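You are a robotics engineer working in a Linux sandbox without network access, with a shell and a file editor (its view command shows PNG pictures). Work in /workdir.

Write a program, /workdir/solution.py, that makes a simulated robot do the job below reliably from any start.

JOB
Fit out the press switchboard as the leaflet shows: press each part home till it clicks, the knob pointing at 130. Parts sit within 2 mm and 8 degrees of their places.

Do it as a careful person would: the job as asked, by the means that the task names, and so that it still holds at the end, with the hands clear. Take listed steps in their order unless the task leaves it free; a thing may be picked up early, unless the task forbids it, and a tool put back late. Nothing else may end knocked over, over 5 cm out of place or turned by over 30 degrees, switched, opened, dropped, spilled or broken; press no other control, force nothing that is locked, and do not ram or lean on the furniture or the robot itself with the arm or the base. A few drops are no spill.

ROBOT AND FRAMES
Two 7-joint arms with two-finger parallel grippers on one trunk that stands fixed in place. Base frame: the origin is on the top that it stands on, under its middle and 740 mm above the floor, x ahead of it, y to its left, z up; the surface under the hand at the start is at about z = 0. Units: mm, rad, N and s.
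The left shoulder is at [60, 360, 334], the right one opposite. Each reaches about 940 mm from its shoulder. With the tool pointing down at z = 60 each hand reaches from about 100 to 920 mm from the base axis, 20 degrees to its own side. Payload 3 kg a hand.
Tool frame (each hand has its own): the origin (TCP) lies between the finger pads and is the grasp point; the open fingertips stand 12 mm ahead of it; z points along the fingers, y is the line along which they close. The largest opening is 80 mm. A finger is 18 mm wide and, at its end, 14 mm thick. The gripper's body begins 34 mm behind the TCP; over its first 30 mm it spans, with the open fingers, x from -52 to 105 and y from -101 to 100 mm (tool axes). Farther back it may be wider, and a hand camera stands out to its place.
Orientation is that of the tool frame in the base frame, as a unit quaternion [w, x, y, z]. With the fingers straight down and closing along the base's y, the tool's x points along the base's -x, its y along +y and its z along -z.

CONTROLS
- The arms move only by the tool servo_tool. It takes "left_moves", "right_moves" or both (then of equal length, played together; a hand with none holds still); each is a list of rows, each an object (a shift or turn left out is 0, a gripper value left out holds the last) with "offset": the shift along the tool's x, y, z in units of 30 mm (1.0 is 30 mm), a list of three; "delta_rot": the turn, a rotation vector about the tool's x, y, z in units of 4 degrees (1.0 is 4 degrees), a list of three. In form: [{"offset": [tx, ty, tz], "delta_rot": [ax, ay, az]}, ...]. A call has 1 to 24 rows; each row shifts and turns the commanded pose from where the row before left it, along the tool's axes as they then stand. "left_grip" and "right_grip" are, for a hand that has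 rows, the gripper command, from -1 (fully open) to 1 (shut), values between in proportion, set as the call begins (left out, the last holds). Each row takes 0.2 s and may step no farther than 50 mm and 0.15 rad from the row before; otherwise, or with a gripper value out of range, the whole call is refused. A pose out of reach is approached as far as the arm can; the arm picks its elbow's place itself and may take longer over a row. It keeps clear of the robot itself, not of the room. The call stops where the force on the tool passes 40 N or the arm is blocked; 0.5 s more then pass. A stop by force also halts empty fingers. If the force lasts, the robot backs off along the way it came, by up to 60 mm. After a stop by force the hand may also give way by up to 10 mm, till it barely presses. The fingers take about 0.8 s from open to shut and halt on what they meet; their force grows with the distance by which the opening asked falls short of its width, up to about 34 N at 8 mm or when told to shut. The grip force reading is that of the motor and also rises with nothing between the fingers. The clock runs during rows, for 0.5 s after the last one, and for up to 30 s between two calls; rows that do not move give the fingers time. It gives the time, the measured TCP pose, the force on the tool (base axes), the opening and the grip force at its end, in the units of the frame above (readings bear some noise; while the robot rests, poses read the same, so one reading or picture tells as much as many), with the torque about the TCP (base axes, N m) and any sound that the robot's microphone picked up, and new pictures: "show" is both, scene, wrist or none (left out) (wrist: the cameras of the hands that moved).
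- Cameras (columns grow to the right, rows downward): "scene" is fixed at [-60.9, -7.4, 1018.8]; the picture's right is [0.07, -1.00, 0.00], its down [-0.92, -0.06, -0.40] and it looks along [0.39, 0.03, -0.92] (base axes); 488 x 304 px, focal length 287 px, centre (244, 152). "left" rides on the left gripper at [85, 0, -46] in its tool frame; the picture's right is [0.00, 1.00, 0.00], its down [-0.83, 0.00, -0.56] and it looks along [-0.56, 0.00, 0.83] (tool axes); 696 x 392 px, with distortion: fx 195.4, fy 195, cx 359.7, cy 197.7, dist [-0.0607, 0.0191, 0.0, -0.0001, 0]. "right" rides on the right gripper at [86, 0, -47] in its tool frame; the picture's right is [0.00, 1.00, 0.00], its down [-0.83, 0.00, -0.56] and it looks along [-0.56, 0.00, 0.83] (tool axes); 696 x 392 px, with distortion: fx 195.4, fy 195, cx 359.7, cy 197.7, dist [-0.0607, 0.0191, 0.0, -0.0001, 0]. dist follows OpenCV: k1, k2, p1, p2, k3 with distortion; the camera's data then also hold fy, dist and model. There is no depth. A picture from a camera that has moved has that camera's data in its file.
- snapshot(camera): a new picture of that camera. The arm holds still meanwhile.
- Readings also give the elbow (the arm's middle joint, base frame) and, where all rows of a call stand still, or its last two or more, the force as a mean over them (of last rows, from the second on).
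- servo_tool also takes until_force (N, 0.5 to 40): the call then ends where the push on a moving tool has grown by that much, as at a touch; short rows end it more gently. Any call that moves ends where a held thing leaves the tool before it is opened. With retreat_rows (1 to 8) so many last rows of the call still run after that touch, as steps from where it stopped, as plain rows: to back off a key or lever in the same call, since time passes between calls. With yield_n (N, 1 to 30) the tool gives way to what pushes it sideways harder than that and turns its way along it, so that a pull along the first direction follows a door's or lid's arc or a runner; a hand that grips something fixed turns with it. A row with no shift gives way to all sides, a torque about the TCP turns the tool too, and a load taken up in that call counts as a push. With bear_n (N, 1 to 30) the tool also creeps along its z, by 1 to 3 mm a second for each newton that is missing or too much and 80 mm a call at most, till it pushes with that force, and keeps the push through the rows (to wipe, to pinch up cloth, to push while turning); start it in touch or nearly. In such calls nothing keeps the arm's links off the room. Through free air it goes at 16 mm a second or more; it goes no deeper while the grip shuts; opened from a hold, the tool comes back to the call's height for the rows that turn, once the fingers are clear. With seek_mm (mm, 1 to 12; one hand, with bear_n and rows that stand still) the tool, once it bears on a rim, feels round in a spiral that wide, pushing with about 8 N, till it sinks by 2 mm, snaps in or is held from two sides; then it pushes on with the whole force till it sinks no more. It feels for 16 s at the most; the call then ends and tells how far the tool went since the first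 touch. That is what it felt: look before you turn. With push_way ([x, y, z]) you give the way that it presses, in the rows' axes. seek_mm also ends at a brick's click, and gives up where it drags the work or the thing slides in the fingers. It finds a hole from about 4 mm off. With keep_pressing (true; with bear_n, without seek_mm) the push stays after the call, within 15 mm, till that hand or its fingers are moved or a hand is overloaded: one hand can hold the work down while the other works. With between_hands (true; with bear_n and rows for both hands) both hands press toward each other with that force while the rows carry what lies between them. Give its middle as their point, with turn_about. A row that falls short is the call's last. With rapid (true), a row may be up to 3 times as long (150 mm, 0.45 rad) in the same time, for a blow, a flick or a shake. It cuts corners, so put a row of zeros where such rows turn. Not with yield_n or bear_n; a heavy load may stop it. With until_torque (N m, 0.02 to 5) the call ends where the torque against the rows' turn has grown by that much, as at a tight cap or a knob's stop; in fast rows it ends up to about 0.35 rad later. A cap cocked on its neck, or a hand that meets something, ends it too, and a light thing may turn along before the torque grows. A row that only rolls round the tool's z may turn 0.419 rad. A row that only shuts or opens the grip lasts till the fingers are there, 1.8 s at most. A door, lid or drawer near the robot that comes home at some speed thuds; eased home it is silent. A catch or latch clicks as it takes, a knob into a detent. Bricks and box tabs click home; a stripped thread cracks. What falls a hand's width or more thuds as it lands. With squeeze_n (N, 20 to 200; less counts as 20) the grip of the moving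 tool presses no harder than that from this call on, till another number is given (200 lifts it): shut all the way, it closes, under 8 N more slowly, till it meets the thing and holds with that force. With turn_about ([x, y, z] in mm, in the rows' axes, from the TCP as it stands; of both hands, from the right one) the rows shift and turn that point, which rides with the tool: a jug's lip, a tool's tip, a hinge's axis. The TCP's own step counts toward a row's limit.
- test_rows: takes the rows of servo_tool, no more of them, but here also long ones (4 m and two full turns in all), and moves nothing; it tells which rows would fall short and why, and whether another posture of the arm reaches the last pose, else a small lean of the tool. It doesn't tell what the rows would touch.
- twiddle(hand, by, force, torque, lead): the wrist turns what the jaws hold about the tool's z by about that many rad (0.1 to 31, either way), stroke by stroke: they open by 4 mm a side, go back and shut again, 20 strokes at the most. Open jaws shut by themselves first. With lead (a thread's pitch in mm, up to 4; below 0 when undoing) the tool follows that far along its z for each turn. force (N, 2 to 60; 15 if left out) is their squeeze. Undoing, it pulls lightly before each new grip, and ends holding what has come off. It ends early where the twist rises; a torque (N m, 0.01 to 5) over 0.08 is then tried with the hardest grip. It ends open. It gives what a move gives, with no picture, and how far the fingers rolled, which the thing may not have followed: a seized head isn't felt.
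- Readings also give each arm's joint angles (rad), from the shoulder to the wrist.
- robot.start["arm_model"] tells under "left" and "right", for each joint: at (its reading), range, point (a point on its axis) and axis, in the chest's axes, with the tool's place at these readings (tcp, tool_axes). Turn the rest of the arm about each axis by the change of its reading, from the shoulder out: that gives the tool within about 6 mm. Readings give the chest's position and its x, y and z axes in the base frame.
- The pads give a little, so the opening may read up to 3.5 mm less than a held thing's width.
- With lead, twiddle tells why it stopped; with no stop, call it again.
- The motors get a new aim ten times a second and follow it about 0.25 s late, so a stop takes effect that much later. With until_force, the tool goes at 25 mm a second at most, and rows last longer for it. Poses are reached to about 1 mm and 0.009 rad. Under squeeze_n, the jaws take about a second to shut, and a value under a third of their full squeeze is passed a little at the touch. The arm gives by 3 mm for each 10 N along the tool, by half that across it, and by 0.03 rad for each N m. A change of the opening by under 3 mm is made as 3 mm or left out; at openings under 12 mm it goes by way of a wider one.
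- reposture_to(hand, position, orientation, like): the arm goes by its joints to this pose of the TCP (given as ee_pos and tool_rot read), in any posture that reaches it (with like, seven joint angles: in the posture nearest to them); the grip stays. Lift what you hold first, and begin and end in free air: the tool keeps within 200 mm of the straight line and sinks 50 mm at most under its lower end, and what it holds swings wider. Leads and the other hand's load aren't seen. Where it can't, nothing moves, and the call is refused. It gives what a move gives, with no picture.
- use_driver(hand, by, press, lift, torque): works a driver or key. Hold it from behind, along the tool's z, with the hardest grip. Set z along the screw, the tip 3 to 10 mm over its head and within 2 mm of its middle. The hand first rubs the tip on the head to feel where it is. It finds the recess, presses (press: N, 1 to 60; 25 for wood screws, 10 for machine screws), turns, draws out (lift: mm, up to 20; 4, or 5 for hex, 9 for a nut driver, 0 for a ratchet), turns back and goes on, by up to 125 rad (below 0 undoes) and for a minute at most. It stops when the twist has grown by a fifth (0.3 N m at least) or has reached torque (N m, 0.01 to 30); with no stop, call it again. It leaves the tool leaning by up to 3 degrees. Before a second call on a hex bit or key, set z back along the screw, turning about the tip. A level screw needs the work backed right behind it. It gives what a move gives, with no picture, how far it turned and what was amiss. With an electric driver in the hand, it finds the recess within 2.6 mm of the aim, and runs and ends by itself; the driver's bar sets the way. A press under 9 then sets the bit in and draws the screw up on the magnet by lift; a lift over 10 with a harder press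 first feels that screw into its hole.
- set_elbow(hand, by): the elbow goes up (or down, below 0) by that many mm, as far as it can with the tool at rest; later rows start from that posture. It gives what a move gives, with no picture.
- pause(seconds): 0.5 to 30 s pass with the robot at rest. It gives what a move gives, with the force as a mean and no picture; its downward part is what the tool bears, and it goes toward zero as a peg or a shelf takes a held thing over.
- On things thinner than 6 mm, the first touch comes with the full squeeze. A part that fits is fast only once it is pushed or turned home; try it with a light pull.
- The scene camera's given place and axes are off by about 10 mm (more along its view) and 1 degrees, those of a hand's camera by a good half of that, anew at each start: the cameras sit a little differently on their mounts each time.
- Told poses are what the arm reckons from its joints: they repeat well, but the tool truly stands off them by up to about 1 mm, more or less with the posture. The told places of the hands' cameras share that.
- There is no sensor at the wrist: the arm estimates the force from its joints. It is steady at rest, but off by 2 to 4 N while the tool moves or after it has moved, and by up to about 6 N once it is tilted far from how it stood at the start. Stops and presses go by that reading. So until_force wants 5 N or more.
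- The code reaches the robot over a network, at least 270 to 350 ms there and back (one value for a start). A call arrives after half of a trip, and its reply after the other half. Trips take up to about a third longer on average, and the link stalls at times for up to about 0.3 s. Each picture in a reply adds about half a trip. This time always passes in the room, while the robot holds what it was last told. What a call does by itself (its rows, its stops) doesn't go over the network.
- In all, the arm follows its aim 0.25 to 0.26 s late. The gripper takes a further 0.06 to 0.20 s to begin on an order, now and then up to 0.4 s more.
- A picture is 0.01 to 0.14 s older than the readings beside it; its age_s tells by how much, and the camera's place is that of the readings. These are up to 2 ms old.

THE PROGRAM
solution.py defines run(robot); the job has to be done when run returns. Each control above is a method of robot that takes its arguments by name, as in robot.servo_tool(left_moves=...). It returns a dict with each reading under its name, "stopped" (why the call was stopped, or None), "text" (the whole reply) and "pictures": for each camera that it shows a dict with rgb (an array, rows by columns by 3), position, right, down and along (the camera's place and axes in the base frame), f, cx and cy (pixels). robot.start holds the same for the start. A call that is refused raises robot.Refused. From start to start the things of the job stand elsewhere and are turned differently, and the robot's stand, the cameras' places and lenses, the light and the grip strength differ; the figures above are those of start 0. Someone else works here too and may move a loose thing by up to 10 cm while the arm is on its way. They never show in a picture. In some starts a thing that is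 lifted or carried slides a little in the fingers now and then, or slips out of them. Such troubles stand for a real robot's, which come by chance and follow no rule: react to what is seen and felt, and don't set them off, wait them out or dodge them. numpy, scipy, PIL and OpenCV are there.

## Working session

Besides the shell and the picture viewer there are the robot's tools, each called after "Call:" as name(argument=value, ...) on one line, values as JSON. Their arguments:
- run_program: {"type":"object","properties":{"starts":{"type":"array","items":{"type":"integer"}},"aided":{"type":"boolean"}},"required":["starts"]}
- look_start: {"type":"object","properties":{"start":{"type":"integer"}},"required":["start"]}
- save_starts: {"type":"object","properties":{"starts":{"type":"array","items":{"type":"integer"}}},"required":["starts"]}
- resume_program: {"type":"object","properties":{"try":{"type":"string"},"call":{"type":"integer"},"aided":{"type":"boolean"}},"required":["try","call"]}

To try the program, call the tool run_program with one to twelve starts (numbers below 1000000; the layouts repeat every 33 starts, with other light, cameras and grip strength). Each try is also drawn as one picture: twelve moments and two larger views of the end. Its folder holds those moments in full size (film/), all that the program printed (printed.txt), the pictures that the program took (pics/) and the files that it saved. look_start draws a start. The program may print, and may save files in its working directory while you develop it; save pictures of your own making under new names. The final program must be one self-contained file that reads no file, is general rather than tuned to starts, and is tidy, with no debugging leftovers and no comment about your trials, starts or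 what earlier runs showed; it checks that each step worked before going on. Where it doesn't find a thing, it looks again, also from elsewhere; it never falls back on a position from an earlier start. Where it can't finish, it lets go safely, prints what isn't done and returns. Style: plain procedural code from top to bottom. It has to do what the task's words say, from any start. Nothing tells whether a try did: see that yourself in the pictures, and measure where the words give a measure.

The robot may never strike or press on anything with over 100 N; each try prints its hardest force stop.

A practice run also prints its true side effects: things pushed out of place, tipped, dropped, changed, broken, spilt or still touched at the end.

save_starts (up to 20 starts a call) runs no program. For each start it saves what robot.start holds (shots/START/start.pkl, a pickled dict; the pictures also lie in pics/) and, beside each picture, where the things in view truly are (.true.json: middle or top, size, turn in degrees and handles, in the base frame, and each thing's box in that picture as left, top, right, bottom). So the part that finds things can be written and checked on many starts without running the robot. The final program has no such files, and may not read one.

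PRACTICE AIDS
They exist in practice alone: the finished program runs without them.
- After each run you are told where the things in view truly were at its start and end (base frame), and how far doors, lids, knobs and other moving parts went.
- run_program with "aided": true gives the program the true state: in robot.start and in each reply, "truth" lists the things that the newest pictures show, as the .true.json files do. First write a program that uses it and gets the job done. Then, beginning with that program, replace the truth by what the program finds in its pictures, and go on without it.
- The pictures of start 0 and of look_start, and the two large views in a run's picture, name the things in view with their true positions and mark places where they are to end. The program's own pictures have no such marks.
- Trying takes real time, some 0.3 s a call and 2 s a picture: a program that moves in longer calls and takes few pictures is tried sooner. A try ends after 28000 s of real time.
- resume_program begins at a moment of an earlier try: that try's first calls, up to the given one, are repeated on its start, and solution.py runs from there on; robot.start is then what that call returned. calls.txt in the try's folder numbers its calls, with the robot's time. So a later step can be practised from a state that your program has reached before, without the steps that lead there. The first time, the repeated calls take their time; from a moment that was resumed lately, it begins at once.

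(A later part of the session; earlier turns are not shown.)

```bash
cd /workdir/dev; cat p6_task.py
```

```text
# ---------------------------------------------------------------- looking round

# Where the camera is held and what it is turned to, in the switchboard's frame, for the left hand; mirrored for the right.
BOARD_VIEWS = [((-40, 250, 300), (-20, 220, 0)), ((0, 130, 220), (20, 10, 60)), ((-110, 0, 220), (10, 0, 60)),
               ((90, 20, 230), (20, 20, 60)), ((0, -120, 230), (20, 0, 60)), ((120, 120, 220), (20, 30, 60)),
               ((-110, 150, 240), (0, 40, 60)), ((20, 100, 300), (0, 70, 60))]
SEARCH_VIEWS = [[((-40, 300, 300), (-40, 290, 0)), ((-140, 110, 280), (-100, 130, 0))],
                [((60, 370, 250), (40, 380, 0)), ((-170, 350, 250), (-170, 350, 0)), ((70, 150, 260), (80, 130, 0))],
                [((-60, 520, 330), (-60, 520, 0)), ((-220, 170, 330), (-250, 170, 0)), ((120, 240, 300), (200, 220, 0))]]


def look(job, hand, eye, target):
    """A view from a place toward a target; None if the hand can't get there."""
    for _, joints, tool in viewpoints(job, hand, np.array(eye, float), target, airspace(job))[:3]:
        if travel(job, hand, joints, tool):
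            return take_view(job, hand)
    return None


def look_on_board(job, hand, side, eye, target):
    mirror = [1, 1 if side == "left" else -1, 1]
    return look(job, hand, *carry(job["board"], np.array([eye, target]) * mirror))


def calibrate(job, hand, views):
    """Fit the hand camera's mount and the switchboard's pose to views all round it; the pose, or None."""
    level = pose(job["board"][:3, 3] * [1, 1, 0], about(2, turn_vector(job["board"][:3, :3])[2]))
    ground, good, places = [(UNDERLAY + [TABLE], level)], [], []
    for view in itertools.chain(list(views), (look_on_board(job, hand, hand, *ends) for ends in BOARD_VIEWS)):
        if view:
            views += [view] * all(view is not known for known in views)
            fits = [fit(job, [view], SWITCHBOARD, shifted(level, way * view["told"][:3, 2]), ground, (20, 14, 10, 7, 5, 3, 2))
                    for way in (-12, 0, 12)]
            board, share, _ = max(fits, key=lambda result: result[2])
            good, places = (good + [view], places + [board[:3, 3]]) if share > 0.35 else (good, places)
            if len(good) == 6:
                break
    while len(good) > 2:
        system = np.vstack([np.hstack([np.eye(3), -view["told"][:3, :3]]) for view in good])
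        ties = np.diag([0, 0, 0.3, 0.05, 0.05, 0.03])
        both = np.linalg.solve(system.T @ system + ties ** 2, system.T @ np.concatenate(places))
        misses = np.linalg.norm((system @ both).reshape(-1, 3) - places, axis=1)
        if misses.max() < 4:
            job["mount"][hand] = pose(both[3:])
            board, share, _ = fit(job, good, SWITCHBOARD, pose(both[:3], level[:3, :3]), ground, (7, 5, 3, 2, 2),
                                  np.diag([20, 20, 2, 0.003, 0.003, 0.1]), level, calibrate=True)
            log(job, "calibrated", hand, len(good), "%.2f" % share, misses, board[:3, 3], job["mount"][hand][:3, 3])  # DEV
            return board if share > 0.3 else None
        del good[misses.argmax()], places[misses.argmax()]
    return None


def find_board(job):
    """Find the switchboard and bring both hands' reckoning into line with it; the views taken, or None."""
    for hand, y in (("right", -220), ("left", 150), ("right", -480), ("left", 400), ("right", -50)):
        job["board"], job["mount"][hand] = None, pose()
        views = list(filter(None, [look(job, hand, [300, y, 450], [365, y, 0])]))
        board, match = spot_board(job, views[0]) if views else (None, 0)
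        if match > 0.5:
            job["board"] = board
            job["board"] = calibrate(job, hand, views)
        if job["board"] is not None:
            break
    else:
        return None
    hand, more = other(hand), []
    board = calibrate(job, hand, more)
    if board is None:
        job["hands"] = [other(hand)]
        return views
    shift = job["shift"][hand] = job["board"][:3, 3] - board[:3, 3]
    job["aim"][hand] = shifted(job["aim"][hand], shift)
    return views + [{**view, "told": shifted(view["told"], shift), "tool": shifted(view["tool"], shift)} for view in more]


def close_ups(job, place):
    """Views of a place from different sides, one after the other, by the hand that gets round it more easily."""
    blocks, bench, choices = airspace(job), bench_of(job), []
    for hand in job["hands"]:
        ways = []
        for angle in np.arange(8) * np.pi / 4:
            for slope, distance in ((0.6, 160), (0.35, 200)):
                back = about(2, angle) @ about(1, slope) @ UP
                hidden = cast(bench, place + back * distance, -back[None])[0][0] < distance - 25
                found = [] if hidden else viewpoints(job, hand, place + back * distance, place, blocks)
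                if found:
                    ways.append((found[0][0] + 4 * (0.6 - slope), angle, *found[0][1:]))
                    break
        order = []
        while ways:
            order.append(min(ways, key=lambda way: way[0] + 8 * max([np.cos(way[1] - taken[1]) for taken in order] + [0])))
            ways = [way for way in ways if way is not order[-1]]
        parked = np.abs(joints_of(job, hand) - PARKED).max() < 0.4
        choices.append((sum(way[0] for way in order[:3]) + 6 * max(0, 4 - len(order)) + 3 * parked, hand, order))
    _, hand, order = min(choices, key=lambda choice: choice[0])
    for _, _, joints, tool in order:
        if travel(job, hand, joints, tool):
            yield take_view(job, hand)


def measure(job, part, place, guess=None):
    """Take the part's exact pose from close views of a place; False if it isn't there."""
    views = []
    for view in close_ups(job, place):
        views.append(view)
        if len(views) == 1 and guess is None and not touching_planes(job, views, part, place):
            break
        if len(views) >= (4 if part["kind"] == "knob" else 3):
            at, share = pose_from_views(job, views, part, place, guess)
            log(job, "measured", part["kind"], view["hand"], "%.2f" % share, at is not None and (carry(inverse(job["board"]), middle_of(part["kind"], at)), -at[2, :3], job["dev"]))  # DEV
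            if share > 0.27:
                part["pose"] = at
                return True
            if share < 0.15 or len(views) > 4:
                break
    return False


def search_views(job, stage):
    views = []
    for side in sorted(HANDS, key=lambda hand: -np.abs(joints_of(job, hand) - PARKED).max()):
        for places in SEARCH_VIEWS[stage]:
            views += [look_on_board(job, side, side, *places) or look_on_board(job, other(side), side, *places)]
    return list(filter(None, views))


def find_parts(job, needed, views=()):
    """Measure every loose part whose pose isn't known, looking farther and farther for those of the needed kind."""
    views = list(views)
    for part in job["parts"]:
        if part["pose"] is None and part["guess"] is not None:
            measure(job, part, middle_of(part["kind"], part["guess"]), part["guess"])
        part["guess"] = None
    for stage in range(len(SEARCH_VIEWS) + 1):
        lost = [part for part in job["parts"] if part["pose"] is None]
        if not lost or (stage > 1 and all(part["kind"] != needed for part in lost)):
            return
        if stage < len(SEARCH_VIEWS) and (stage or not views):
            views += search_views(job, stage)
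        elif stage:
            views = search_views(job, 0) + search_views(job, 1)
        for part in lost:
            places = [place for score, place in sightings(job, views, part)[:2 + stage] if score > 0.06]
            log(job, "sightings", part["kind"], [carry(inverse(job["board"]), place)[:2] for place in places])  # DEV
            any(measure(job, part, place) for place in places)


def forget(part, guess):
    part["pose"], part["guess"] = None, guess


def still_there(job, view, part):
    """The part's pose as a new view shows it; None if the view shows that it has been moved."""
    at, share, evidence = fit(job, [view], SHAPES[part["kind"]], part["pose"], scenery(job, part), (4, 2, 2),
                              np.diag([1.5, 1.5, 0.3, 0.005, 0.005, 0.02]))
    log(job, "  still", part["kind"], "%.2f %.0f" % (share, evidence), brief(at, part["pose"]))  # DEV
    if (share < 0.2 and evidence < -8) or gap(at, part["pose"])[0] > 5:
        return None
    return at if share > 0.25 else part["pose"]


# ---------------------------------------------------------------- handling the parts

def reach(job, hand, tool, height):
    """Bring the tool to a height over a pose, in a posture from which it can go straight down to it."""
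    above = shifted(tool, height * UP)
    for near in (joints_of(job, hand), None, PARKED):
        joints = best_posture(hand, [above, tool], obstacles(job), near)[0]
        if joints is None or let_slip(job, hand):
            return False
        if travel(job, hand, joints, above):
            return True
    return False


def settle(job, hand, goal):
    """Take out what is left of the tool's distance from a goal."""
    miss = goal[:3, 3] - measured(job, hand)[:3, 3]
    if 0.35 < np.linalg.norm(miss) < 4:
        move(job, hand, shifted(job["aim"][hand], miss))


def rise(job, hand, height):
    return move(job, hand, shifted(job["aim"][hand], height * UP), 15)


def pick(job, part, leg):
    """Take the part as planned, unless it or a neighbour has been moved; True if it is in the hand."""
    hand, grasp, tool = leg["hand"], leg["grasp"], leg["pick"]
    set_opening(job, hand, grasp["spread"])
    if not reach(job, hand, tool, LIFT):
        job["failed"].append((hand, tool))
        return False
    view = take_view(job, hand)
    near = [thing for thing in job["parts"] if thing["pose"] is not None and not thing["seated"]
            and gap(thing["pose"], tool)[0] < 200]
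    poses = [still_there(job, view, thing) for thing in near]
    for thing, at in zip(near, poses):
        if at is None and not thing["doubted"]:
            forget(thing, thing["pose"])
        elif at is not None and thing is part:
            tool = at @ inverse(part["pose"]) @ tool
        thing["doubted"] = at is None
    if any(thing["pose"] is None for thing in near):
        return False
    forget(part, part["pose"])
    move(job, hand, shifted(tool, 40 * UP), until_force=15)
    if not job["now"]["stopped"]:
        move(job, hand, tool, 8, until_force=15)
    log(job, "  at pick", brief(measured(job, hand), tool), job["now"]["stopped"], job["now"][hand + "_force"])  # DEV
    if gap(measured(job, hand), tool)[0] < 3:
        settle(job, hand, tool)
        set_opening(job, hand, 0)
        log(job, "  gripped", opening(job, hand), grasp["width"], job["now"][hand + "_force"])  # DEV
        if abs(opening(job, hand) - grasp["width"]) < 3 + 0.12 * grasp["width"]:
            job["held"][hand] = opening(job, hand)
            rise(job, hand, LIFT)
            return True
        set_opening(job, hand, grasp["spread"])
    job["failed"].append((hand, tool))
    move(job, hand, shifted(tool, LIFT * UP), 15)
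    return False


def seen_in_hand(job, view, part, expected):
    """The tool's pose in the held part's frame: near the expected one, unless a view shows clearly that it has slid."""
    kind, at, axes = part["kind"], view["tool"] @ inverse(expected), view["tool"][:3, :3]
    others, results = scenery(job, part), []
    for wide, shifts, turns, handicap in ((1, [0], [0], 0), (4, (-6, 0, 6), (-0.3, 0, 0.3), 12)):
        spread = np.kron(np.eye(2), axes) * (np.array([1.5, 0.3, 1.5, 0.01, 0.03, 0.01]) * wide)
        for x, z, angle in itertools.product(shifts, shifts, turns):
            start = nudged(at, np.concatenate([axes @ [x, 0, z], axes[:, 1] * angle]), view["tool"][:3, 3])
            found, share, evidence = fit(job, [view], SHAPES[kind], start, others, (6, 4, 2, 2), spread, at)
            results.append((evidence - handicap, share, found))
    _, share, found = max(results, key=lambda result: result[0])
    log(job, "  in hand", "%.2f" % share, "narrow %.0f wide %.0f" % (results[0][0], max(r[0] for r in results[1:]) + 12), brief(inverse(view["tool"]) @ found, inverse(expected)))  # DEV
    return inverse(found) @ view["tool"] if share > 0.27 else expected


def board_correction(job, view, part, grasp):
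    """The small move that takes the switchboard from its known pose to where this view shows it."""
    others = [(UNDERLAY + [TABLE], job["board"]), (SHAPES[part["kind"]], view["tool"] @ inverse(grasp))] + scenery(job, part)[1:]
    board, share, _ = fit(job, [view], SWITCHBOARD, job["board"], others, (3, 2, 2), np.diag([0.7, 0.7, 0.4, 0.001, 0.001, 0.003]))
    log(job, "  board", "%.2f" % share, brief(board, job["board"]))  # DEV
    return board @ inverse(job["board"]) if share > 0.3 else pose()


def clicked(job):
    return any(word in sound for sound in job["heard"] for word in ("snap", "click"))


def push_in(job, hand, kind, tool):
    """Feel the held part into its socket and press it; how far it then stands above its seat."""
    lead = shifted(tool, (19 if kind == "cover" else 14) * UP)
    move(job, hand, lead, 10, until_force=15)
    settle(job, hand, lead)
    log(job, "  at lead", brief(measured(job, hand), lead), job["now"]["stopped"])  # DEV
    hold_still(job, hand, 10, bear_n=25, seek_mm=4, push_way=(-tool[2, :3]).tolist())
    job["aim"][hand] = measured(job, hand)
    log(job, "  pushed", brief(measured(job, hand), tool), job["heard"], job["now"]["stopped"], job["now"]["text"][-330:].replace("\n", " / "))  # DEV
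    return (measured(job, hand)[:3, 3] - tool[:3, 3])[2]


def press_home(job, part):
    """Press on the top of a part that stands in its socket with the closed fingertips."""
    top = carry(part["pose"], [0, 0, HULLS[part["kind"]]["points"][:, 2].max() + 12])
    tools = np.array([pose(top, about(2, yaw) @ about(0, np.pi)) for yaw in np.arange(24) * np.pi / 12])
    blocks = obstacles(job, part)
    room = tightness(tools, np.zeros(len(tools)), np.zeros(len(tools)), blocks)
    costs = [(cost + best_posture(hand, [shifted(tool, HOVER * UP), tool], blocks)[1], hand, k)
             for hand in job["hands"] for k, (tool, cost) in enumerate(zip(tools, room)) if np.isfinite(cost)]
    for _, hand, k in sorted(costs)[:3]:
        set_opening(job, hand, 0)
        if reach(job, hand, tools[k], HOVER):
            move(job, hand, shifted(tools[k], 12 * UP), 10, until_force=15)
            hold_still(job, hand, 20, bear_n=30)
            log(job, "  pressed", brief(measured(job, hand), tools[k]), job["heard"], job["now"]["stopped"])  # DEV
            job["aim"][hand] = measured(job, hand)
            rise(job, hand, HOVER + 20)
            return


def let_go(job, hand, spread, height):
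    set_opening(job, hand, spread)
    job["held"][hand] = None
    rise(job, hand, height)


def lay_down(job, part, hand, grasp, tool):
    """Lower the held part toward a tool pose till it touches, and let go of it."""
    move(job, hand, shifted(tool, 0.5 * UP), 6, until_force=10)
    log(job, "  laid", brief(measured(job, hand), tool), job["now"]["stopped"])  # DEV
    forget(part, measured(job, hand) @ inverse(grasp["tool"]))
    let_go(job, hand, grasp["spread"], LIFT)


def seat_part(job, part, hand, grasp, target):
    """Push the held part into its socket, let go and press it home; False if it didn't go in and is still held."""
    job["heard"].clear()
    proud = push_in(job, hand, part["kind"], target @ grasp["tool"])
    if not clicked(job) and proud > 6:
        rise(job, hand, HOVER - proud)
        return False
    let_go(job, hand, grasp["width"] + 8, HOVER + 20)
    part["pose"] = target
    if not clicked(job):
        press_home(job, part)
    part["seated"] = clicked(job)
    if not part["seated"]:
        forget(part, shifted(target, proud * UP))
    return True


def deliver(job, part, seat, leg):
    """Carry the held part to its target, and seat it or lay it down there; plan anew where that fails."""
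    hand, grasp, origin, misses = leg["hand"], leg["grasp"].copy(), leg["pick"], 0
    grasp["tool"] = seen_in_hand(job, take_view(job, hand), part, grasp["tool"])
    for _ in range(7):
        arrived = reach(job, hand, leg["target"] @ grasp["tool"], HOVER)
        if let_slip(job, hand):
            break
        view = take_view(job, hand)
        grasp["tool"] = seen_in_hand(job, view, part, grasp["tool"])
        tool = leg["target"] @ grasp["tool"]
        spread = np.array([grasp["width"] + 8 if leg["seated"] else grasp["spread"]])
        if arrived and np.isfinite(tightness(shifted(tool, 2.5 * UP)[None], grasp["width"][None], spread, obstacles(job))):
            if not leg["seated"]:
                return lay_down(job, part, hand, grasp, tool)
            if seat_part(job, part, hand, grasp, board_correction(job, view, part, grasp["tool"]) @ leg["target"]):
                return
            misses += 1
            if misses < 2:
                continue
        job["failed"].append((hand, tool))
        grasp["cost"], grasp["pick"] = 0, origin
        leg = plan_leg(job, {**part, "pose": view["tool"] @ inverse(grasp["tool"])}, seat, np.array([grasp]), [hand])
        log(job, "replan", describe(job, leg))  # DEV
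        if not leg or misses > 2:
            break
    back = not let_slip(job, hand) and reach(job, hand, origin, LIFT)
    below = shifted(measured(job, hand), (5 - measured(job, hand)[2, 3]) * UP)
    log(job, "gave up", part["kind"], opening(job, hand), back, measured(job, hand)[:3, 3], job["heard"], job["now"]["stopped"])  # DEV
    if let_slip(job, hand):
        job["held"][hand] = None
        forget(part, shifted(below, 15 * UP) @ inverse(grasp["tool"]))
    else:
        lay_down(job, part, hand, grasp, origin if back else below)


def fit_part(job, kind, seat):
    """Get a part of this kind into a seat; True once it has clicked home."""
    for _ in range(12):
        find_parts(job, kind)
        loose = [part for part in job["parts"] if part["kind"] == kind and part["pose"] is not None and not part["seated"]]
        legs = [(plan_leg(job, part, seat), part) for part in loose]
        log(job, "plans", kind, [describe(job, leg) for leg, _ in legs])  # DEV
        legs = [(leg, part) for leg, part in legs if leg]
        if not legs:
            return False
        leg, part = min(legs, key=lambda pair: pair[0]["cost"])
        if pick(job, part, leg):
            deliver(job, part, seat, leg)
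        if part["seated"]:
            return True
    return False


def start_job(robot):
    job = {"robot": robot, "now": robot.start, "heard": [], "failed": [], "board": None, "hands": HANDS,
           "held": dict.fromkeys(HANDS), "shift": dict.fromkeys(HANDS, np.zeros(3)), "mount": dict.fromkeys(HANDS, pose()),
           "parts": [{"kind": kind, "pose": None, "guess": None, "doubted": False, "seated": False} for kind, _ in SEATS]}
    job["aim"] = {hand: measured(job, hand) for hand in HANDS}
    job["camera to tool"] = {hand: inverse(told_camera(robot.start["pictures"][hand])) @ job["aim"][hand] for hand in HANDS}
    return job


def run(robot):
    job = start_job(robot)
    for hand in HANDS:
        x, y, _ = job["aim"][hand][:3, 3]
        if x > 420:
            move(job, hand, pose([420, y + 0.35 * (SHOULDER[hand][1] - y), 370], job["aim"][hand][:3, :3]), 30)
    views = find_board(job)
    to_do = list(SEATS)
    if views:
        find_parts(job, to_do[0][0], views)
        while to_do and fit_part(job, *to_do[0]):
            to_do.pop(0)
    for hand in HANDS:
        travel(job, hand, PARKED)
    print("Not done: " + ", ".join(kind for kind, _ in to_do) if to_do else "All parts have clicked home.")
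```

```bash
cd /workdir/dev; cat p1_geom.py p2_models.py
```

```text
"""Fit out the press switchboard: two fuse carriers, relay, timer, two lamps, knob and cover.

The hand cameras are calibrated on the switchboard. Then, in the leaflet's order, each part is located by
fitting its shape to pictures, taken in a grip that lets it be turned upright, measured again in the hand,
felt into its socket, pressed home and checked. A part that no grip can bring there is first laid down anew.
Lengths are in mm, angles in rad, poses are 4 x 4 matrices.
"""
import functools
import itertools

import cv2
import numpy as np
from scipy.spatial import ConvexHull, cKDTree
from scipy.spatial.transform import Rotation

HANDS = ("left", "right")
UP = np.array([0.0, 0.0, 1.0])


# ---------------------------------------------------------------- poses

def unit(v):
    v = np.asarray(v, float)
    return v / np.maximum(np.linalg.norm(v, axis=-1, keepdims=True), 1e-12)


def turn(vector):
    return Rotation.from_rotvec(vector).as_matrix()


def turn_vector(rot):
    return Rotation.from_matrix(rot).as_rotvec()


def about(axis, angle):
    """Turns about x (0), y (1) or z (2), for one angle or an array of them."""
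    c, s = np.cos(angle), np.sin(angle)
    i, j = (axis + 1) % 3, (axis + 2) % 3
    rot = np.zeros(np.shape(angle) + (3, 3))
    rot[..., axis, axis] = 1
    rot[..., i, i], rot[..., i, j], rot[..., j, i], rot[..., j, j] = c, -s, s, c
    return rot


def pose(position=(0, 0, 0), rot=None):
    out = np.eye(4)
    out[:3, 3] = position
    if rot is not None:
        out[:3, :3] = rot
    return out


def inverse(a):
    return pose(-a[:3, :3].T @ a[:3, 3], a[:3, :3].T)


def carry(a, points):
    return np.asarray(points, float) @ a[:3, :3].T + a[:3, 3]


def shifted(a, by):
    return pose(a[:3, 3] + by, a[:3, :3])


def nudged(frame, change, centre):
    """A pose after a shift and a turn about a centre, both given in the base axes."""
    rot = turn(change[3:])
    return pose(centre + rot @ (frame[:3, 3] - centre) + change[:3], rot @ frame[:3, :3])


def gap(a, b):
    """Distance and angle between two poses."""
    return np.linalg.norm(a[:3, 3] - b[:3, 3]), np.linalg.norm(turn_vector(a[:3, :3].T @ b[:3, :3]))


def lattice(*axes):
    return np.array(list(itertools.product(*axes)), float)


def block(low, high, frame=None):
    """A box-shaped obstacle: its pose and half sizes."""
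    low, high = np.array(low, float), np.array(high, float)
    middle = pose((low + high) / 2)
    return (middle if frame is None else frame @ middle), (high - low) / 2


def clearance(points, blocks, radii=0.0, far=60.0):
    """For point sets (..., n, 3), the least distance of each set from the blocks, up to far."""
    flat = points.reshape(-1, 3).astype(np.float32)
    reach = far + np.max(radii)
    least = np.full(len(flat), reach, np.float32)
    low, high = flat.min(0) - reach, flat.max(0) + reach
    for frame, half in blocks:
        span = np.abs(frame[:3, :3]) @ half
        if np.any(frame[:3, 3] - span > high) or np.any(frame[:3, 3] + span < low):
            continue
        local = frame[:3, :3].T.astype(np.float32) @ flat.T
        local -= (frame[:3, 3] @ frame[:3, :3]).astype(np.float32)[:, None]
        over = np.abs(local) - half.astype(np.float32)[:, None]
        inside = np.minimum(over.max(0), 0)
        np.maximum(over, 0, out=over)
        np.minimum(least, np.sqrt((over * over).sum(0)) + inside, out=least)
    return np.minimum((least.reshape(points.shape[:-1]) - radii).min(-1), far)


# ---------------------------------------------------------------- shapes

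def solid(points, colour):
    """A convex solid of one colour."""
    hull = ConvexHull(points)
    points = np.asarray(points, float)[hull.vertices]
    middle = (points.min(0) + points.max(0)) / 2
    return {"points": points, "planes": np.unique(hull.equations.round(5), axis=0), "colour": colour,
            "middle": middle, "radius": np.linalg.norm(points - middle, axis=1).max()}


def box(x, y, z0, z1, colour, at=(0, 0), edge=0.0):
    """A box of x by y between two heights, its edges rounded by edge."""
    core = lattice((edge - x / 2, x / 2 - edge), (edge - y / 2, y / 2 - edge), (z0 + edge, z1 - edge))
    bulge = unit([way for way in lattice(*[(-1, 0, 1)] * 3) if way.any()]) * edge * 1.03
    return solid((core[:, None] + bulge).reshape(-1, 3) + [*at, 0], colour)


def prism(outline, z0, z1, colour, at=(0, 0)):
    return solid([[x + at[0], y + at[1], z] for x, y in outline for z in (z0, z1)], colour)


def lathe(profile, colour, at=(0, 0), sides=24):
    """A round solid from (diameter, height) pairs."""
    angles = np.arange(sides) * 2 * np.pi / sides
    grow = 2 / (1 + np.cos(np.pi / sides))
    return solid([[at[0] + grow * d / 2 * np.cos(a), at[1] + grow * d / 2 * np.sin(a), z]
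                  for d, z in profile for a in angles], colour)


def bevelled(x, y, cut=3.5):
    return [(sx * (x / 2 - a), sy * (y / 2 - cut + a)) for sx in (-1, 1) for sy in (-1, 1) for a in (0, cut)]


def pins(places):
    return [lathe([(3.6, 0), (3.6, -10), (2.4, -11)], "brass", at, 8) for at in places]


def lamp(colour):
    return [lathe([(22, 0), (20.3, 13.5), (18, 16.5), (13, 18)], colour), lathe([(12.2, 0), (12.2, -9.5), (10, -11)], "brass")]


# Each part in its own frame: the origin on the face that it sits on, the axes those of the switchboard.
RELAY_PINS, TIMER_PINS = [(10, 8), (10, -8), (-10, 0)], [(12, 13), (12, -13), (-12, 6), (-12, -6)]
SHAPES = {
    "fuse": [box(60, 24, 0, 8, "white", edge=1.5), box(44, 14.4, 5, 26, "white", edge=2.5)]
    + [box(9.6, 2.2, -11, 0, "brass", (x, 0), 0.6) for x in (-19, 19)],
    "relay": [box(36, 30, 0, 42, "orange", edge=2), prism([(10.5, 0), (-8.5, 9), (-8.5, -9)], 41.5, 42.4, "white"),
              box(0.7, 24, 15, 27, "label", (-17.9, 0))] + pins(RELAY_PINS),
    "timer": [box(44, 44, 0, 56, "blue", edge=2), lathe([(33, 55.5), (33, 56.3)], "white"),
              prism([(15.7, 0), (-0.8, 2.9), (-0.8, -2.9)], 56, 56.5, "red"), box(0.7, 36, 22, 34, "label", (-21.9, 0))]
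    + pins(TIMER_PINS),
    "red lamp": lamp("red"),
    "green lamp": lamp("green"),
    "knob": [lathe([(32, 0.2), (32, 12), (30, 18.5), (28, 19.7)], "black"), lathe([(27, 19), (27, 20)], "face"),
             lathe([(31, 0), (31, 1)], "face"), box(11.7, 2.6, 19, 20.3, "white", (7.8, 0)),
             lathe([(6.6, -0.1), (6.6, 1)], "hole", sides=12)],
    "cover": [box(29, 59, 0, 22, "yellow", edge=0.6)]}
ROUND = ("red lamp", "green lamp", "knob")
HULLS = {kind: solid(np.vstack([shape["points"] for shape in shapes]), None) for kind, shapes in SHAPES.items()}
# How each part shows from afar: its hue, the height of its middle and its area.
LOOKS = {"fuse": ("grey", 21, 1150), "relay": ("orange", 25, 1650), "timer": ("blue", 34, 2400),
         "red lamp": ("red", 18, 350), "green lamp": ("green", 18, 400), "knob": ("grey", 17, 520),
         "cover": ("yellow", 23, 1900)}
# The directions, in a part's own frame, that point down when it lies on a flat top.
SIDES = [(1, 0, 0), (-1, 0, 0), (0, 1, 0), (0, -1, 0)]
RESTS = {"fuse": [(0, 0.961, 0.276), (0, -0.961, 0.276), (0, 0, 1)], "relay": SIDES + [(0, 0, 1)],
         "timer": SIDES + [(0, 0, 1), (0, 0, -1)], "red lamp": [(0.998, 0, 0.07), (0, 0, 1)],
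         "green lamp": [(0.998, 0, 0.07), (0, 0, 1)], "knob": [(1, 0, 0), (0, 0, 1), (0, 0, -1)],
         "cover": SIDES + [(0, 0, 1), (0, 0, -1)]}

# The switchboard's frame lies on the table under its middle. The seats stand in the leaflet's order.
SEATS = [("fuse", (40, 62, 66)), ("fuse", (40, 112, 66)), ("relay", (45, -10, 66)), ("timer", (45, -92, 66)),
         ("red lamp", (-48, 112, 65)), ("green lamp", (-48, 62, 65)), ("knob", (-52, -10, 55)),
         ("cover", (-52, -92, 52))]
MAT_TOP, STAND_TOP, PANEL_TOP, SOCKET_TOP = 12.0, 26.0, 52.0, 66.0
STANDS = [(36, 30, (60, 300)), (44, 44, (60, 210)), (64, 26, (-55, 205)), (64, 26, (-55, 270)),
          (24, 24, (-65, -200)), (24, 24, (-65, -260))]
SLOTS = [(40 + x, y) for y in (62, 112) for x in (-19, 19)]
HOLES = [(45 + x, y - 10) for x, y in RELAY_PINS] + [(45 + x, y - 92) for x, y in TIMER_PINS]
PANEL = box(190, 280, MAT_TOP - 1, PANEL_TOP, "panel", edge=3)
FITTINGS = ([prism(bevelled(68, 28), PANEL_TOP, SOCKET_TOP, "white", (40, y)) for y in (62, 112)]
            + [prism(bevelled(42, 36), PANEL_TOP, SOCKET_TOP, "brown", (45, -10)),
               prism(bevelled(50, 50), PANEL_TOP, SOCKET_TOP, "brown", (45, -92)),
               box(21.5, 50, PANEL_TOP, 66, "white", (-52, -92), 1),
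               lathe([(6, PANEL_TOP), (6, 64.5)], "brass", (-52, -10))]
            + [lathe([(24, PANEL_TOP), (24, 65)], "panel", (-48, y)) for y in (62, 112)])
MARKS = ([box(10.5, 3, 65.5, 66.1, "hole", at) for at in SLOTS]
         + [lathe([(4, 65.5), (4, 66.1)], "hole", at, 10) for at in HOLES]
         + [lathe([(13.6, 64.5), (13.6, 65.4)], "hole", (-48, y)) for y in (62, 112)]
         + [lathe([(15.6, PANEL_TOP), (15.6, 54.2)], "brass", (-52, -10))]
         + [lathe([(8.2, 66), (8.2, 67.6)], "brass", (-52, y - 92), 12) for y in (-16, 0, 16)])
SWITCHBOARD = [PANEL] + FITTINGS + MARKS
UNDERLAY = [box(280, 760, 0, MAT_TOP, "mat")] + [box(x, y, MAT_TOP, STAND_TOP, "wood", at) for x, y, at in STANDS]
LEAFLET = solid(carry(pose([142, 0, 0], about(1, np.radians(27))), lattice((0, 5), (-480, 60), (0, 300))), "label")
TRAY = (-158, 490, 0), (188, 835, 41)
SHORTS = [((190, 205, 0), (380, 245, 48)), ((150, 242, 0), (380, 290, 74)), ((147, 285, 0), (380, 350, 90)),
          ((166, 345, 0), (380, 405, 96)), ((198, 345, 0), (380, 465, 120))]


def middle_of(kind, at):
    return carry(at, HULLS[kind]["middle"])


def rest_ways(kind, down):
    """The part's resting directions; those of a round part turned toward a given one."""
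    spin = about(2, np.arctan2(down[1], down[0]) if kind in ROUND else 0.0)
    return unit(RESTS[kind]) @ spin.T


def ground_under(board, place):
    on_mat = np.all(np.abs(carry(inverse(board), place)[:2]) < [140, 380])
    return carry(board, carry(inverse(board), place) * [1, 1, 0] + [0, 0, MAT_TOP * on_mat])[2]


def laid(kind, rot, down, place, ground):
    """The pose nearest to rot in which a direction of the part points down, its middle over a place on the ground."""
    rot = Rotation.align_vectors([-UP], [rot @ down])[0].as_matrix() @ rot
    origin = place - rot @ HULLS[kind]["middle"]
    return pose([origin[0], origin[1], ground + (HULLS[kind]["points"] @ down).max()], rot)


def bounds(shape, frame):
    return block(shape["points"].min(0), shape["points"].max(0), frame)


def part_blocks(kind, at):
    return [bounds(shape, at) for shape in SHAPES[kind] if np.ptp(shape["points"], axis=0).min() > 1.5]


def obstacles(job, without=None, give=0):
    """Blocks for the bench, the camera's post, the wall with its shelf and all that stands on the bench.

    The shorts, being soft, may be taken to give way by some mm.
    """
    blocks = [block([-300, -1500, -60], [900, 1500, 0]), block([-110, -45, 0], [85, 45, 120]),
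              block([-200, -25, 0], [10, 35, 1100])]
    if job["board"] is None:
        return blocks + [block([150, -1500, 0], [900, 1500, 130]), block([540, -1500, 0], [900, 1500, 270]),
                         block([670, -1500, 0], [900, 1500, 900]), block([360, -1500, 665], [900, 1500, 900])]
    board = job["board"]
    blocks += [block([355, -1500, 0], [500, 1500, 1200], board), block([50, -510, 665], [400, 510, 1000], board),
               block([-900, -1500, 0], [500, -1150, 1200], board)]
    bracket = board @ pose([150, 0, 667], about(1, np.radians(35)))
    blocks += [block([0, y - 30, -10], [280, y + 30, 100], bracket) for y in (-378, 378)]
    blocks += [bounds(shape, board) for shape in UNDERLAY + [PANEL] + FITTINGS]
    leaflet = board @ pose([142, 0, 0], about(1, np.radians(27)))
    blocks += [block([0, -480, 0], [60, 60, 300], leaflet), block(*TRAY, board)]
    blocks += [block(np.add(low, [give, 0, 0]), high - give * UP, board) for low, high in SHORTS]
    for part in job["parts"]:
        if part is not without and part["pose"] is not None:
            blocks += part_blocks(part["kind"], part["pose"])
    return blocks


def airspace(job):
    """The obstacles for moves through the air: also a layer in which a loose part might lie anywhere."""
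    return obstacles(job) + [block([-300, -1500, -60], [900, 1500, 75])]
```

```bash
cd /workdir/dev; cat p3_arm.py
```

```text
# ---------------------------------------------------------------- the arms' geometry

SHOULDER = {"left": np.array([60.0, 360.0, 334.0]), "right": np.array([60.0, -360.0, 334.0])}
SENSE = {"left": np.array([-1, 1, -1, 1, -1, 1, -1.0]), "right": np.ones(7)}
UPPER_ARM, FOREARM, WRIST = np.array([82.5, 0, 316]), np.array([-82.5, 0, 384]), np.array([-88.0, 0, 207])
JOINT_LOW = np.array([-2.862, -1.728, -2.862, 0.105, -2.862, -0.576, -3.648])
JOINT_HIGH = np.array([2.862, 1.728, 2.862, 3.037, 2.862, 2.6, 2.077])
PARKED = np.array([-1.1, -0.65, 0.0, 2.4, 0.0, 1.39, -0.8])
CAMERA = pose([85, 0, -46], np.array([[0, 1, 0], [-0.8266, 0, -0.5628], [-0.5628, 0, 0.8266]]).T)

# Balls (x, y, z, radius) that cover the links, each in the frame that it rides on.
LINK_BALLS = [np.array(balls, float) for balls in (
    [[-85, 0, -290, 85], [-10, 0, -280, 85], [0, 0, -190, 66], [0, 0, -110, 64]],
    [[0, -60, -10, 66], [0, 60, 0, 66], [0, 0, 0, 62]],
    [[0, 15, 85, 62], [0, 0, 165, 60], [20, 15, 240, 62], [82, 52, 316, 60], [82, -52, 316, 60]],
    [[-65, -15, 75, 62], [-82, 0, 160, 58]],
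    [[0, 45, -160, 48], [0, 80, -85, 42], [0, 70, 0, 56], [0, 0, 0, 56]],
    [[-88, 0, -20, 52], [-88, 0, 25, 48], [-88, 0, 65, 46]],
    [[0, y, z, 30] for y in (-78, -39, 0, 39, 78) for z in (-58, -98)]
    + [[0, 65, -142, 30], [-42, 0, -66, 26], [88, 0, -64, 25], [50, 0, -86, 12]]
    + [[0, y, z, 15] for y in (-52, -18, 18, 52) for z in (-22, 0)])]
RADII = np.concatenate([balls[:, 3] for balls in LINK_BALLS])
LINK_OF = np.concatenate([[i] * len(balls) for i, balls in enumerate(LINK_BALLS)])
SELF_PAIRS = np.nonzero(LINK_OF[None] >= LINK_OF[:, None] + np.where(LINK_OF[:, None] < 2, 3, 4))


def hand_points(width):
    """Points on the two fingers, opened to this width, and on the rest of the hand, in the tool frame."""
    sections = [(12, 7, 0, 13), (9.5, 9, 0, 14), (2, 9, 0, 14), (-6, 9, 0, 15), (-15, 10, 9, 21), (-25, 10.5, 12, 26),
                (-34, 10.5, 2, 26)]
    fingers = np.vstack([lattice((-x, 0, x), side * (width / 2 + np.linspace(inner, outer, 3)), [z])
                         for z, x, inner, outer in sections for side in (-1, 1)])
    along = np.linspace(-102, 102, 17)
    ring = np.linspace(0, 2 * np.pi, 12, endpoint=False)
    body = np.vstack([
        lattice((-17, 0, 17), along, [-34]), lattice((-20, 20), along, (-42, -58, -75, -92, -110)),
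        lattice((-52, -42, -33), (-17, -6, 6, 17), [-46]), lattice([-52], (-17, -6, 6, 17), (-58, -70, -83)),
        carry(pose([88, 0, -63], CAMERA[:3, :3]), lattice((-15, 0, 15), (-13, 0, 13), (-13, 0, 13))),
        [[35, 0, -88], [50, 0, -82], [65, 0, -76]],
        np.column_stack([44 * np.cos(ring), 44 * np.sin(ring), np.full(12, -116)])])
    return fingers, body


def link_frames(hand, joints):
    """Places and axes of the links, from the foot to the tool, for postures (n, 7)."""
    q = np.atleast_2d(joints) * SENSE[hand]
    shoulder = np.broadcast_to(SHOULDER[hand], (len(q), 3))
    first = about(2, q[:, 0])
    upper = first @ about(1, q[:, 1]) @ about(2, q[:, 2])
    elbow = shoulder + upper @ UPPER_ARM
    fore = upper @ about(1, q[:, 3])
    wrist = elbow + fore @ FOREARM
    fifth = fore @ about(2, q[:, 4])
    sixth = fifth @ about(1, q[:, 5])
    return [(shoulder, np.broadcast_to(np.eye(3), first.shape)), (shoulder, first), (shoulder, upper), (elbow, fore),
            (wrist, fifth), (wrist, sixth), (wrist + sixth @ WRIST, sixth @ about(2, q[:, 6]))]


def tool_pose(hand, joints):
    place, rot = link_frames(hand, joints)[-1]
    return pose(place[0], rot[0])


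def ball_places(hand, joints):
    return np.concatenate([place[:, None] + balls[:, :3] @ rot.transpose(0, 2, 1)
                           for (place, rot), balls in zip(link_frames(hand, joints), LINK_BALLS)], 1)


def postures(hand, tool, steps=72):
    """All postures that reach a tool pose, for a row of angles of the last joint."""
    q7 = np.linspace(JOINT_LOW[6] + 0.08, JOINT_HIGH[6] - 0.08, steps) * SENSE[hand][6]
    sixth = tool[:3, :3] @ about(2, -q7)
    reach = tool[:3, 3] - sixth @ WRIST - SHOULDER[hand]
    a, b = np.linalg.norm(UPPER_ARM), np.linalg.norm(FOREARM)
    cos_bend = ((reach ** 2).sum(1) - a * a - b * b) / (2 * a * b)
    q4 = np.arccos(np.clip(cos_bend, -1, 1)) + np.arctan2(82.5, 316) + np.arctan2(82.5, 384)
    in_fore = about(1, -q4) @ UPPER_ARM + FOREARM
    in_sixth = np.einsum("nji,nj->ni", sixth, reach)
    sin5 = -in_sixth[:, 1] / in_fore[:, 0]
    valid = (np.abs(cos_bend) < 1) & (np.abs(sin5) < 1)
    q4, q7, sixth, in_fore, in_sixth, sin5 = (v[valid] for v in (q4, q7, sixth, in_fore, in_sixth, sin5))
    found = []
    for q5 in (np.arcsin(sin5), np.pi - np.arcsin(sin5)):
        q6 = np.arctan2(in_fore[:, 0] * np.cos(q5), in_fore[:, 2]) - np.arctan2(in_sixth[:, 0], in_sixth[:, 2])
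        upper = sixth @ about(1, -q6) @ about(2, -q5) @ about(1, -q4)
        for s in (1, -1):
            found.append(np.column_stack([
                np.arctan2(s * upper[:, 1, 2], s * upper[:, 0, 2]), s * np.arccos(np.clip(upper[:, 2, 2], -1, 1)),
                np.arctan2(s * upper[:, 2, 1], -s * upper[:, 2, 0]), q4, q5, q6, q7]))
    q = np.vstack(found) * SENSE[hand]
    q[:, :6] = (q[:, :6] + np.pi) % (2 * np.pi) - np.pi
    return q[np.all((q > JOINT_LOW + 0.05) & (q < JOINT_HIGH - 0.05), axis=1)]


def joints_of(job, hand):
    return np.array(job["now"][hand + "_joint angles"])


def other(hand):
    return HANDS[1 - HANDS.index(hand)]


def room_left(hand, joints, blocks, other_joints, links=7):
    """Least distance of the arm's first links from the room, and of the arm from itself and the other arm."""
    balls = ball_places(hand, joints).astype(np.float32)
    moving = (LINK_OF > 1) & (LINK_OF < links)
    to_room = clearance(balls[:, moving], blocks, RADII[moving])
    i, j = SELF_PAIRS
    to_self = (np.linalg.norm(balls[:, i] - balls[:, j], axis=2) - RADII[i] - RADII[j]).min(1)
    others = ball_places(other(hand), other_joints)[0].astype(np.float32)
    squares = (balls ** 2).sum(2)[:, :, None] + (others ** 2).sum(1) - 2 * balls @ others.T
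    to_other = (np.sqrt(np.maximum(squares, 0)) - RADII[:, None] - RADII).min((1, 2))
    return to_room, np.minimum(to_self - 10, to_other - 40)


def strain(hand, joints, blocks):
    """How awkward postures are: near limits, stretched, elbow low or close to something. Infinite if unsafe."""
    to_room, to_robot = room_left(hand, joints, blocks, PARKED, links=6)
    margin = np.minimum(joints - JOINT_LOW, JOINT_HIGH - joints)
    frames = link_frames(hand, joints)
    cost = (np.maximum(0, 1 - margin / 0.35) ** 2).sum(1) * 2 + np.maximum(0, 1.2 - joints[:, 3]) * 3
    cost += np.maximum(0, 560 - frames[3][0][:, 2]) / 200 + joints ** 2 @ [0.1, 0, 0.1, 0, 0.05, 0, 0]
    across = -np.sign(SHOULDER[hand][1]) * frames[4][0][:, 1]
    cost += np.maximum(0, across - 120) / 70 + np.maximum(0, 45 - to_room) / 25 + np.maximum(0, 45 - to_robot) / 25
    return np.where((to_room > 12) & (to_robot > 12), cost, np.inf)


def best_posture(hand, tools, blocks, near=None):
    """The posture at the first of some nearby tool poses from which the rest are reached most easily; its cost."""
    cost = later = None
    for tool in tools[::-1]:
        q = postures(hand, tool)
        if not len(q):
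            return None, np.inf
        own = strain(hand, q, blocks)
        if later is not None:
            change = np.abs(q[:, None] - later[None]).max(2)
            own = np.maximum(own, np.where(change < 0.7, cost + np.maximum(0, change - 0.3) * 3, np.inf).min(1))
        cost, later = own, q
    total = cost if near is None else cost + 0.25 * np.linalg.norm(later - near, axis=1)
    best = total.argmin()
    return (later[best], total[best]) if np.isfinite(total[best]) else (None, np.inf)


# ---------------------------------------------------------------- moving

def measured(job, hand):
    w, x, y, z = job["now"][hand + "_tool_rot"]
    return pose(job["now"][hand + "_ee_pos"] + job["shift"][hand], Rotation.from_quat([x, y, z, w]).as_matrix())


def opening(job, hand):
    return job["now"][hand + "_gripper_width"]


def let_slip(job, hand):
    """Whether a part that the hand had taken has left it."""
    return bool(job["held"][hand]) and opening(job, hand) < 0.3 * job["held"][hand]


def note_reply(job, hand, reply, aim):
    """Keep a reply and the pose that the hand is now told to hold; True if it got there."""
    job["now"] = reply
    if reply.get("heard"):
        job["heard"].append(str(reply["heard"]))
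    distance, angle = gap(aim, measured(job, hand))
    arrived = not reply["stopped"] and distance < 4 and angle < 0.04
    job["aim"][hand] = aim if arrived else measured(job, hand)
    return arrived


def follow(job, hand, tools, **options):
    """Take the tool through some poses, one a row; True if it got to the last."""
    steps = [inverse(a) @ b for a, b in zip([job["aim"][hand], *tools], tools)]
    rows = [{"offset": (step[:3, 3] / 30).tolist(), "delta_rot": (np.degrees(turn_vector(step[:3, :3])) / 4).tolist()}
            for step in steps]
    return note_reply(job, hand, job["robot"].servo_tool(**{hand + "_moves": rows}, **options), tools[-1])


def move(job, hand, goal, step=20.0, **options):
    """Move the tool on a straight line, by step mm a row; True if it got there."""
    start = job["aim"][hand]
    distance, angle = gap(start, goal)
    count = int(np.clip(np.ceil(max(distance / step, angle / 0.1)), 1, 24))
    change = np.append(goal[:3, 3] - start[:3, 3], turn_vector(goal[:3, :3] @ start[:3, :3].T))
    return follow(job, hand, [nudged(start, change * (k + 1) / count, start[:3, 3]) for k in range(count)], **options)


def hold_still(job, hand, rows=1, **options):
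    return note_reply(job, hand, job["robot"].servo_tool(**{hand + "_moves": [{}] * rows}, **options), job["aim"][hand])


def set_opening(job, hand, width, **options):
    hold_still(job, hand, **{hand + "_grip": float(np.clip(1 - width / 40, -1, 1))}, **options)


def ways_free(job, hand, starts, ends, blocks):
    """Which straight ways through the joints keep clear, or as clear as their ends let them.

    A held part also stays low and over the bench.
    """
    share = np.linspace(0, 1, int(np.abs(ends - starts).max() / 0.09) + 3)
    q = (starts[:, None] * (1 - share[:, None]) + ends[:, None] * share[:, None]).reshape(-1, 7)
    rooms = list(room_left(hand, q, blocks, joints_of(job, other(hand))))
    if job["held"][hand]:
        place, rot = link_frames(hand, q)[-1]
        on_board = carry(inverse(job["board"]), place)
        rooms += [clearance((place + rot[:, :, 2] * 10)[:, None], blocks, 40.0),
                  np.minimum(on_board - [-330, -480, 0], [300, 700, 450] - on_board).min(1)]
    free = np.ones(len(starts), bool)
    for room, wanted in zip(rooms, (30, 18, 15, 0)):
        room = room.reshape(len(starts), -1)
        easing = np.minimum(room[:, :1] + 60 * share, room[:, -1:] + 60 * (1 - share)) - 3
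        free &= np.all(room >= np.minimum(wanted, easing), axis=1)
    return free


def shortened(job, hand, path, blocks):
    """A row of postures without those that can be left out; the first is dropped too."""
    if len(path) < 2:
        return []
    free = ways_free(job, hand, np.tile(path[0], (len(path) - 1, 1)), np.array(path[1:]), blocks)
    farthest = np.nonzero(free)[0].max(initial=0) + 1
    return [path[farthest]] + shortened(job, hand, path[farthest:], blocks)


def find_path(job, hand, start, goal, blocks):
    """Postures to go through, the goal last, found by growing trees from both ends; None if there is no way."""
    random, trees = np.random.default_rng(0), ([[start]], [[goal]])
    easy, tried = np.array([0, -0.1, 0, 2.0, 0, 1.1, 0]), set()
    for spread in np.linspace(0.1, 0.7, 10):
        pairs = sorted(set(itertools.product(*(range(len(tree)) for tree in trees))) - tried,
                       key=lambda pair: np.linalg.norm(trees[0][pair[0]][-1] - trees[1][pair[1]][-1]))[:40]
        tried.update(pairs)
        joined = [trees[0][i] + trees[1][j][::-1] for i, j in pairs]
        ends = np.array([(trees[0][i][-1], trees[1][j][-1]) for i, j in pairs]).reshape(-1, 2, 7)
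        free = ways_free(job, hand, ends[:, 0], ends[:, 1], blocks) if pairs else []
        if np.any(free):
            path = min(itertools.compress(joined, free), key=lambda p: np.linalg.norm(np.diff(p, axis=0), axis=1).sum())
            return shortened(job, hand, path, blocks)
        for tree in trees:
            share, lift = random.uniform(0, 1, (2, 50, 1))
            via = start * (1 - share) + goal * share
            via += (easy - via) * lift * [0.3, 1, 0.6, 1, 0.6, 1, 0] + random.normal(0, spread, via.shape)
            tips = np.array([branch[-1] for branch in tree])
            distances, nearest = cKDTree(tips).query(via)
            via = tips[nearest] + (via - tips[nearest]) * np.minimum(1, 1.2 / distances)[:, None]
            via = np.clip(via, JOINT_LOW + 0.15, JOINT_HIGH - 0.15)
            to_room, to_robot = room_left(hand, via, blocks, joints_of(job, other(hand)))
            good = (to_room > 35) & (to_robot > 20) & ways_free(job, hand, tips[nearest], via, blocks)
            tree += [tree[k] + [q] for k, q in zip(nearest[good], via[good])]
    return None


def level_path(job, hand, start, goal, blocks):
    """Postures, the goal last, that carry the tool low and in short steps along a straight line; None if there are none."""
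    ends = link_frames(hand, np.array([start, goal]))[-1][0]
    count = int(max(np.linalg.norm(ends[1] - ends[0]) / 110, np.abs(goal - start).max() / 0.55)) + 2
    for lift in (15, 35, 60, 90, 130):
        path = [start]
        for blend, place in zip(np.linspace(start, goal, count + 1)[1:-1], np.linspace(*ends, count + 1)[1:-1]):
            options = postures(hand, pose([*place[:2], ends[:, 2].max() + lift], tool_pose(hand, blend)[:3, :3]))
            to_room, to_robot = room_left(hand, options, blocks, PARKED) if len(options) else (0, 0)
            options = options[(to_room > 25) & (to_robot > 15) & (np.abs(options - path[-1]).max(1) < 1.2)]
            if not len(options):
                break
            path.append(options[np.linalg.norm(options - (blend + path[-1]) / 2, axis=1).argmin()])
        else:
            path = np.array(path + [goal])
            if np.abs(path[-1] - path[-2]).max() < 1.4 and ways_free(job, hand, path[:-1], path[1:], blocks).all():
                return list(path[1:])
    return None


def glide(job, hand, joints, tool):
    """The tool's way of a move by the joints, gone in rows; given up where the elbow comes near something."""
    start = joints_of(job, hand)
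    postures_on_way = np.linspace(start, joints, int(np.abs(joints - start).sum() / 0.09) + 2)[1:]
    tools = [tool_pose(hand, q) for q in postures_on_way[:-1]] + [tool]
    for first in range(0, len(tools), 12):
        arrived = follow(job, hand, tools[first:first + 12])
        if not arrived or room_left(hand, joints_of(job, hand), obstacles(job), PARKED, links=5)[0] < 20:
            log(job, "glide failed", hand, job["now"]["stopped"], brief(measured(job, hand), tools[min(first + 11, len(tools) - 1)]))  # DEV
            return False
    return True


def swing(job, hand, joints, tool):
    """One move by the joints, halved while the tool would stray far from a straight line."""
    start = joints_of(job, hand)
    places = link_frames(hand, np.linspace(start, joints, 9))[-1][0]
    stray = np.linalg.norm(places - np.linspace(places[0], places[-1], 9), axis=1).max()
    if stray > 150 or places[:, 2].min() < min(places[0, 2], places[-1, 2]) - 35:
        middle = (start + joints) / 2
        if not swing(job, hand, middle, tool_pose(hand, middle)):
            return False
    x, y, z, w = Rotation.from_matrix(tool[:3, :3]).as_quat().tolist()
    try:
        reply = job["robot"].reposture_to(hand=hand, position=(tool[:3, 3] - job["shift"][hand]).tolist(),
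                                          orientation=[w, x, y, z], like=joints.tolist())
    except job["robot"].Refused:
        log(job, "refused", hand, np.round(start, 2).tolist(), np.round(joints, 2).tolist())  # DEV
        return glide(job, hand, joints, tool)
    if reply["stopped"]:  # DEV
        log(job, "swing stopped", hand, np.round(joints, 2), reply[hand + "_joint angles"], reply["stopped"])  # DEV
    return note_reply(job, hand, reply, tool)


def travel(job, hand, joints, tool=None):
    """Bring the arm to a posture through free air, the other arm parked first; True if it got there."""
    if joints is not PARKED and np.abs(joints_of(job, other(hand)) - PARKED).max() > 0.4:
        travel(job, other(hand), PARKED)
    way = job, hand, joints_of(job, hand), joints, airspace(job)
    path = job["held"][hand] and level_path(*way) or find_path(*way)
    if job["held"][hand]: log(job, "  carry", level_path(*way) is not None, path and [tool_pose(hand, q)[:3, 3].round().tolist() for q in path])  # DEV
    if path is None:
        log(job, "no path", hand, np.round(joints_of(job, hand), 2).tolist(), np.round(joints, 2).tolist())  # DEV
        return False
    tools = [tool_pose(hand, q) for q in path[:-1]] + [tool_pose(hand, joints) if tool is None else tool]
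    for q, at in zip(path, tools):
        before = joints_of(job, hand)
        if not swing(job, hand, q, at):
            if job["now"]["stopped"] and not let_slip(job, hand):
                swing(job, hand, before, tool_pose(hand, before))
            return False
    return True


def viewpoints(job, hand, eye, target, blocks):
    """Ways to hold the camera at eye with the target in view and clear of the fingers, the easiest first."""
    ahead = unit(np.asarray(target, float) - eye)
    base = unit(np.cross(ahead, [0.3, 1, 0.1]))
    found = []
    for roll in np.arange(12) * np.pi / 6:
        right = turn(ahead * roll) @ base
        for nod in (0.05, 0.4):
            camera = pose(eye, np.column_stack([right, np.cross(ahead, right), ahead]) @ about(0, -nod))
            tool = camera @ inverse(CAMERA)
            tool[:3, :3] = turn(turn_vector(tool[:3, :3]))
            hand_balls = LINK_BALLS[-1]
            if clearance(carry(tool, hand_balls[:, :3]), blocks, hand_balls[:, 3]) < 22:
                continue
            joints, cost = best_posture(hand, [tool], blocks, near=joints_of(job, hand))
            if joints is not None:
                found.append((cost + nod, joints, tool))
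    return sorted(found, key=lambda way: way[0])
```

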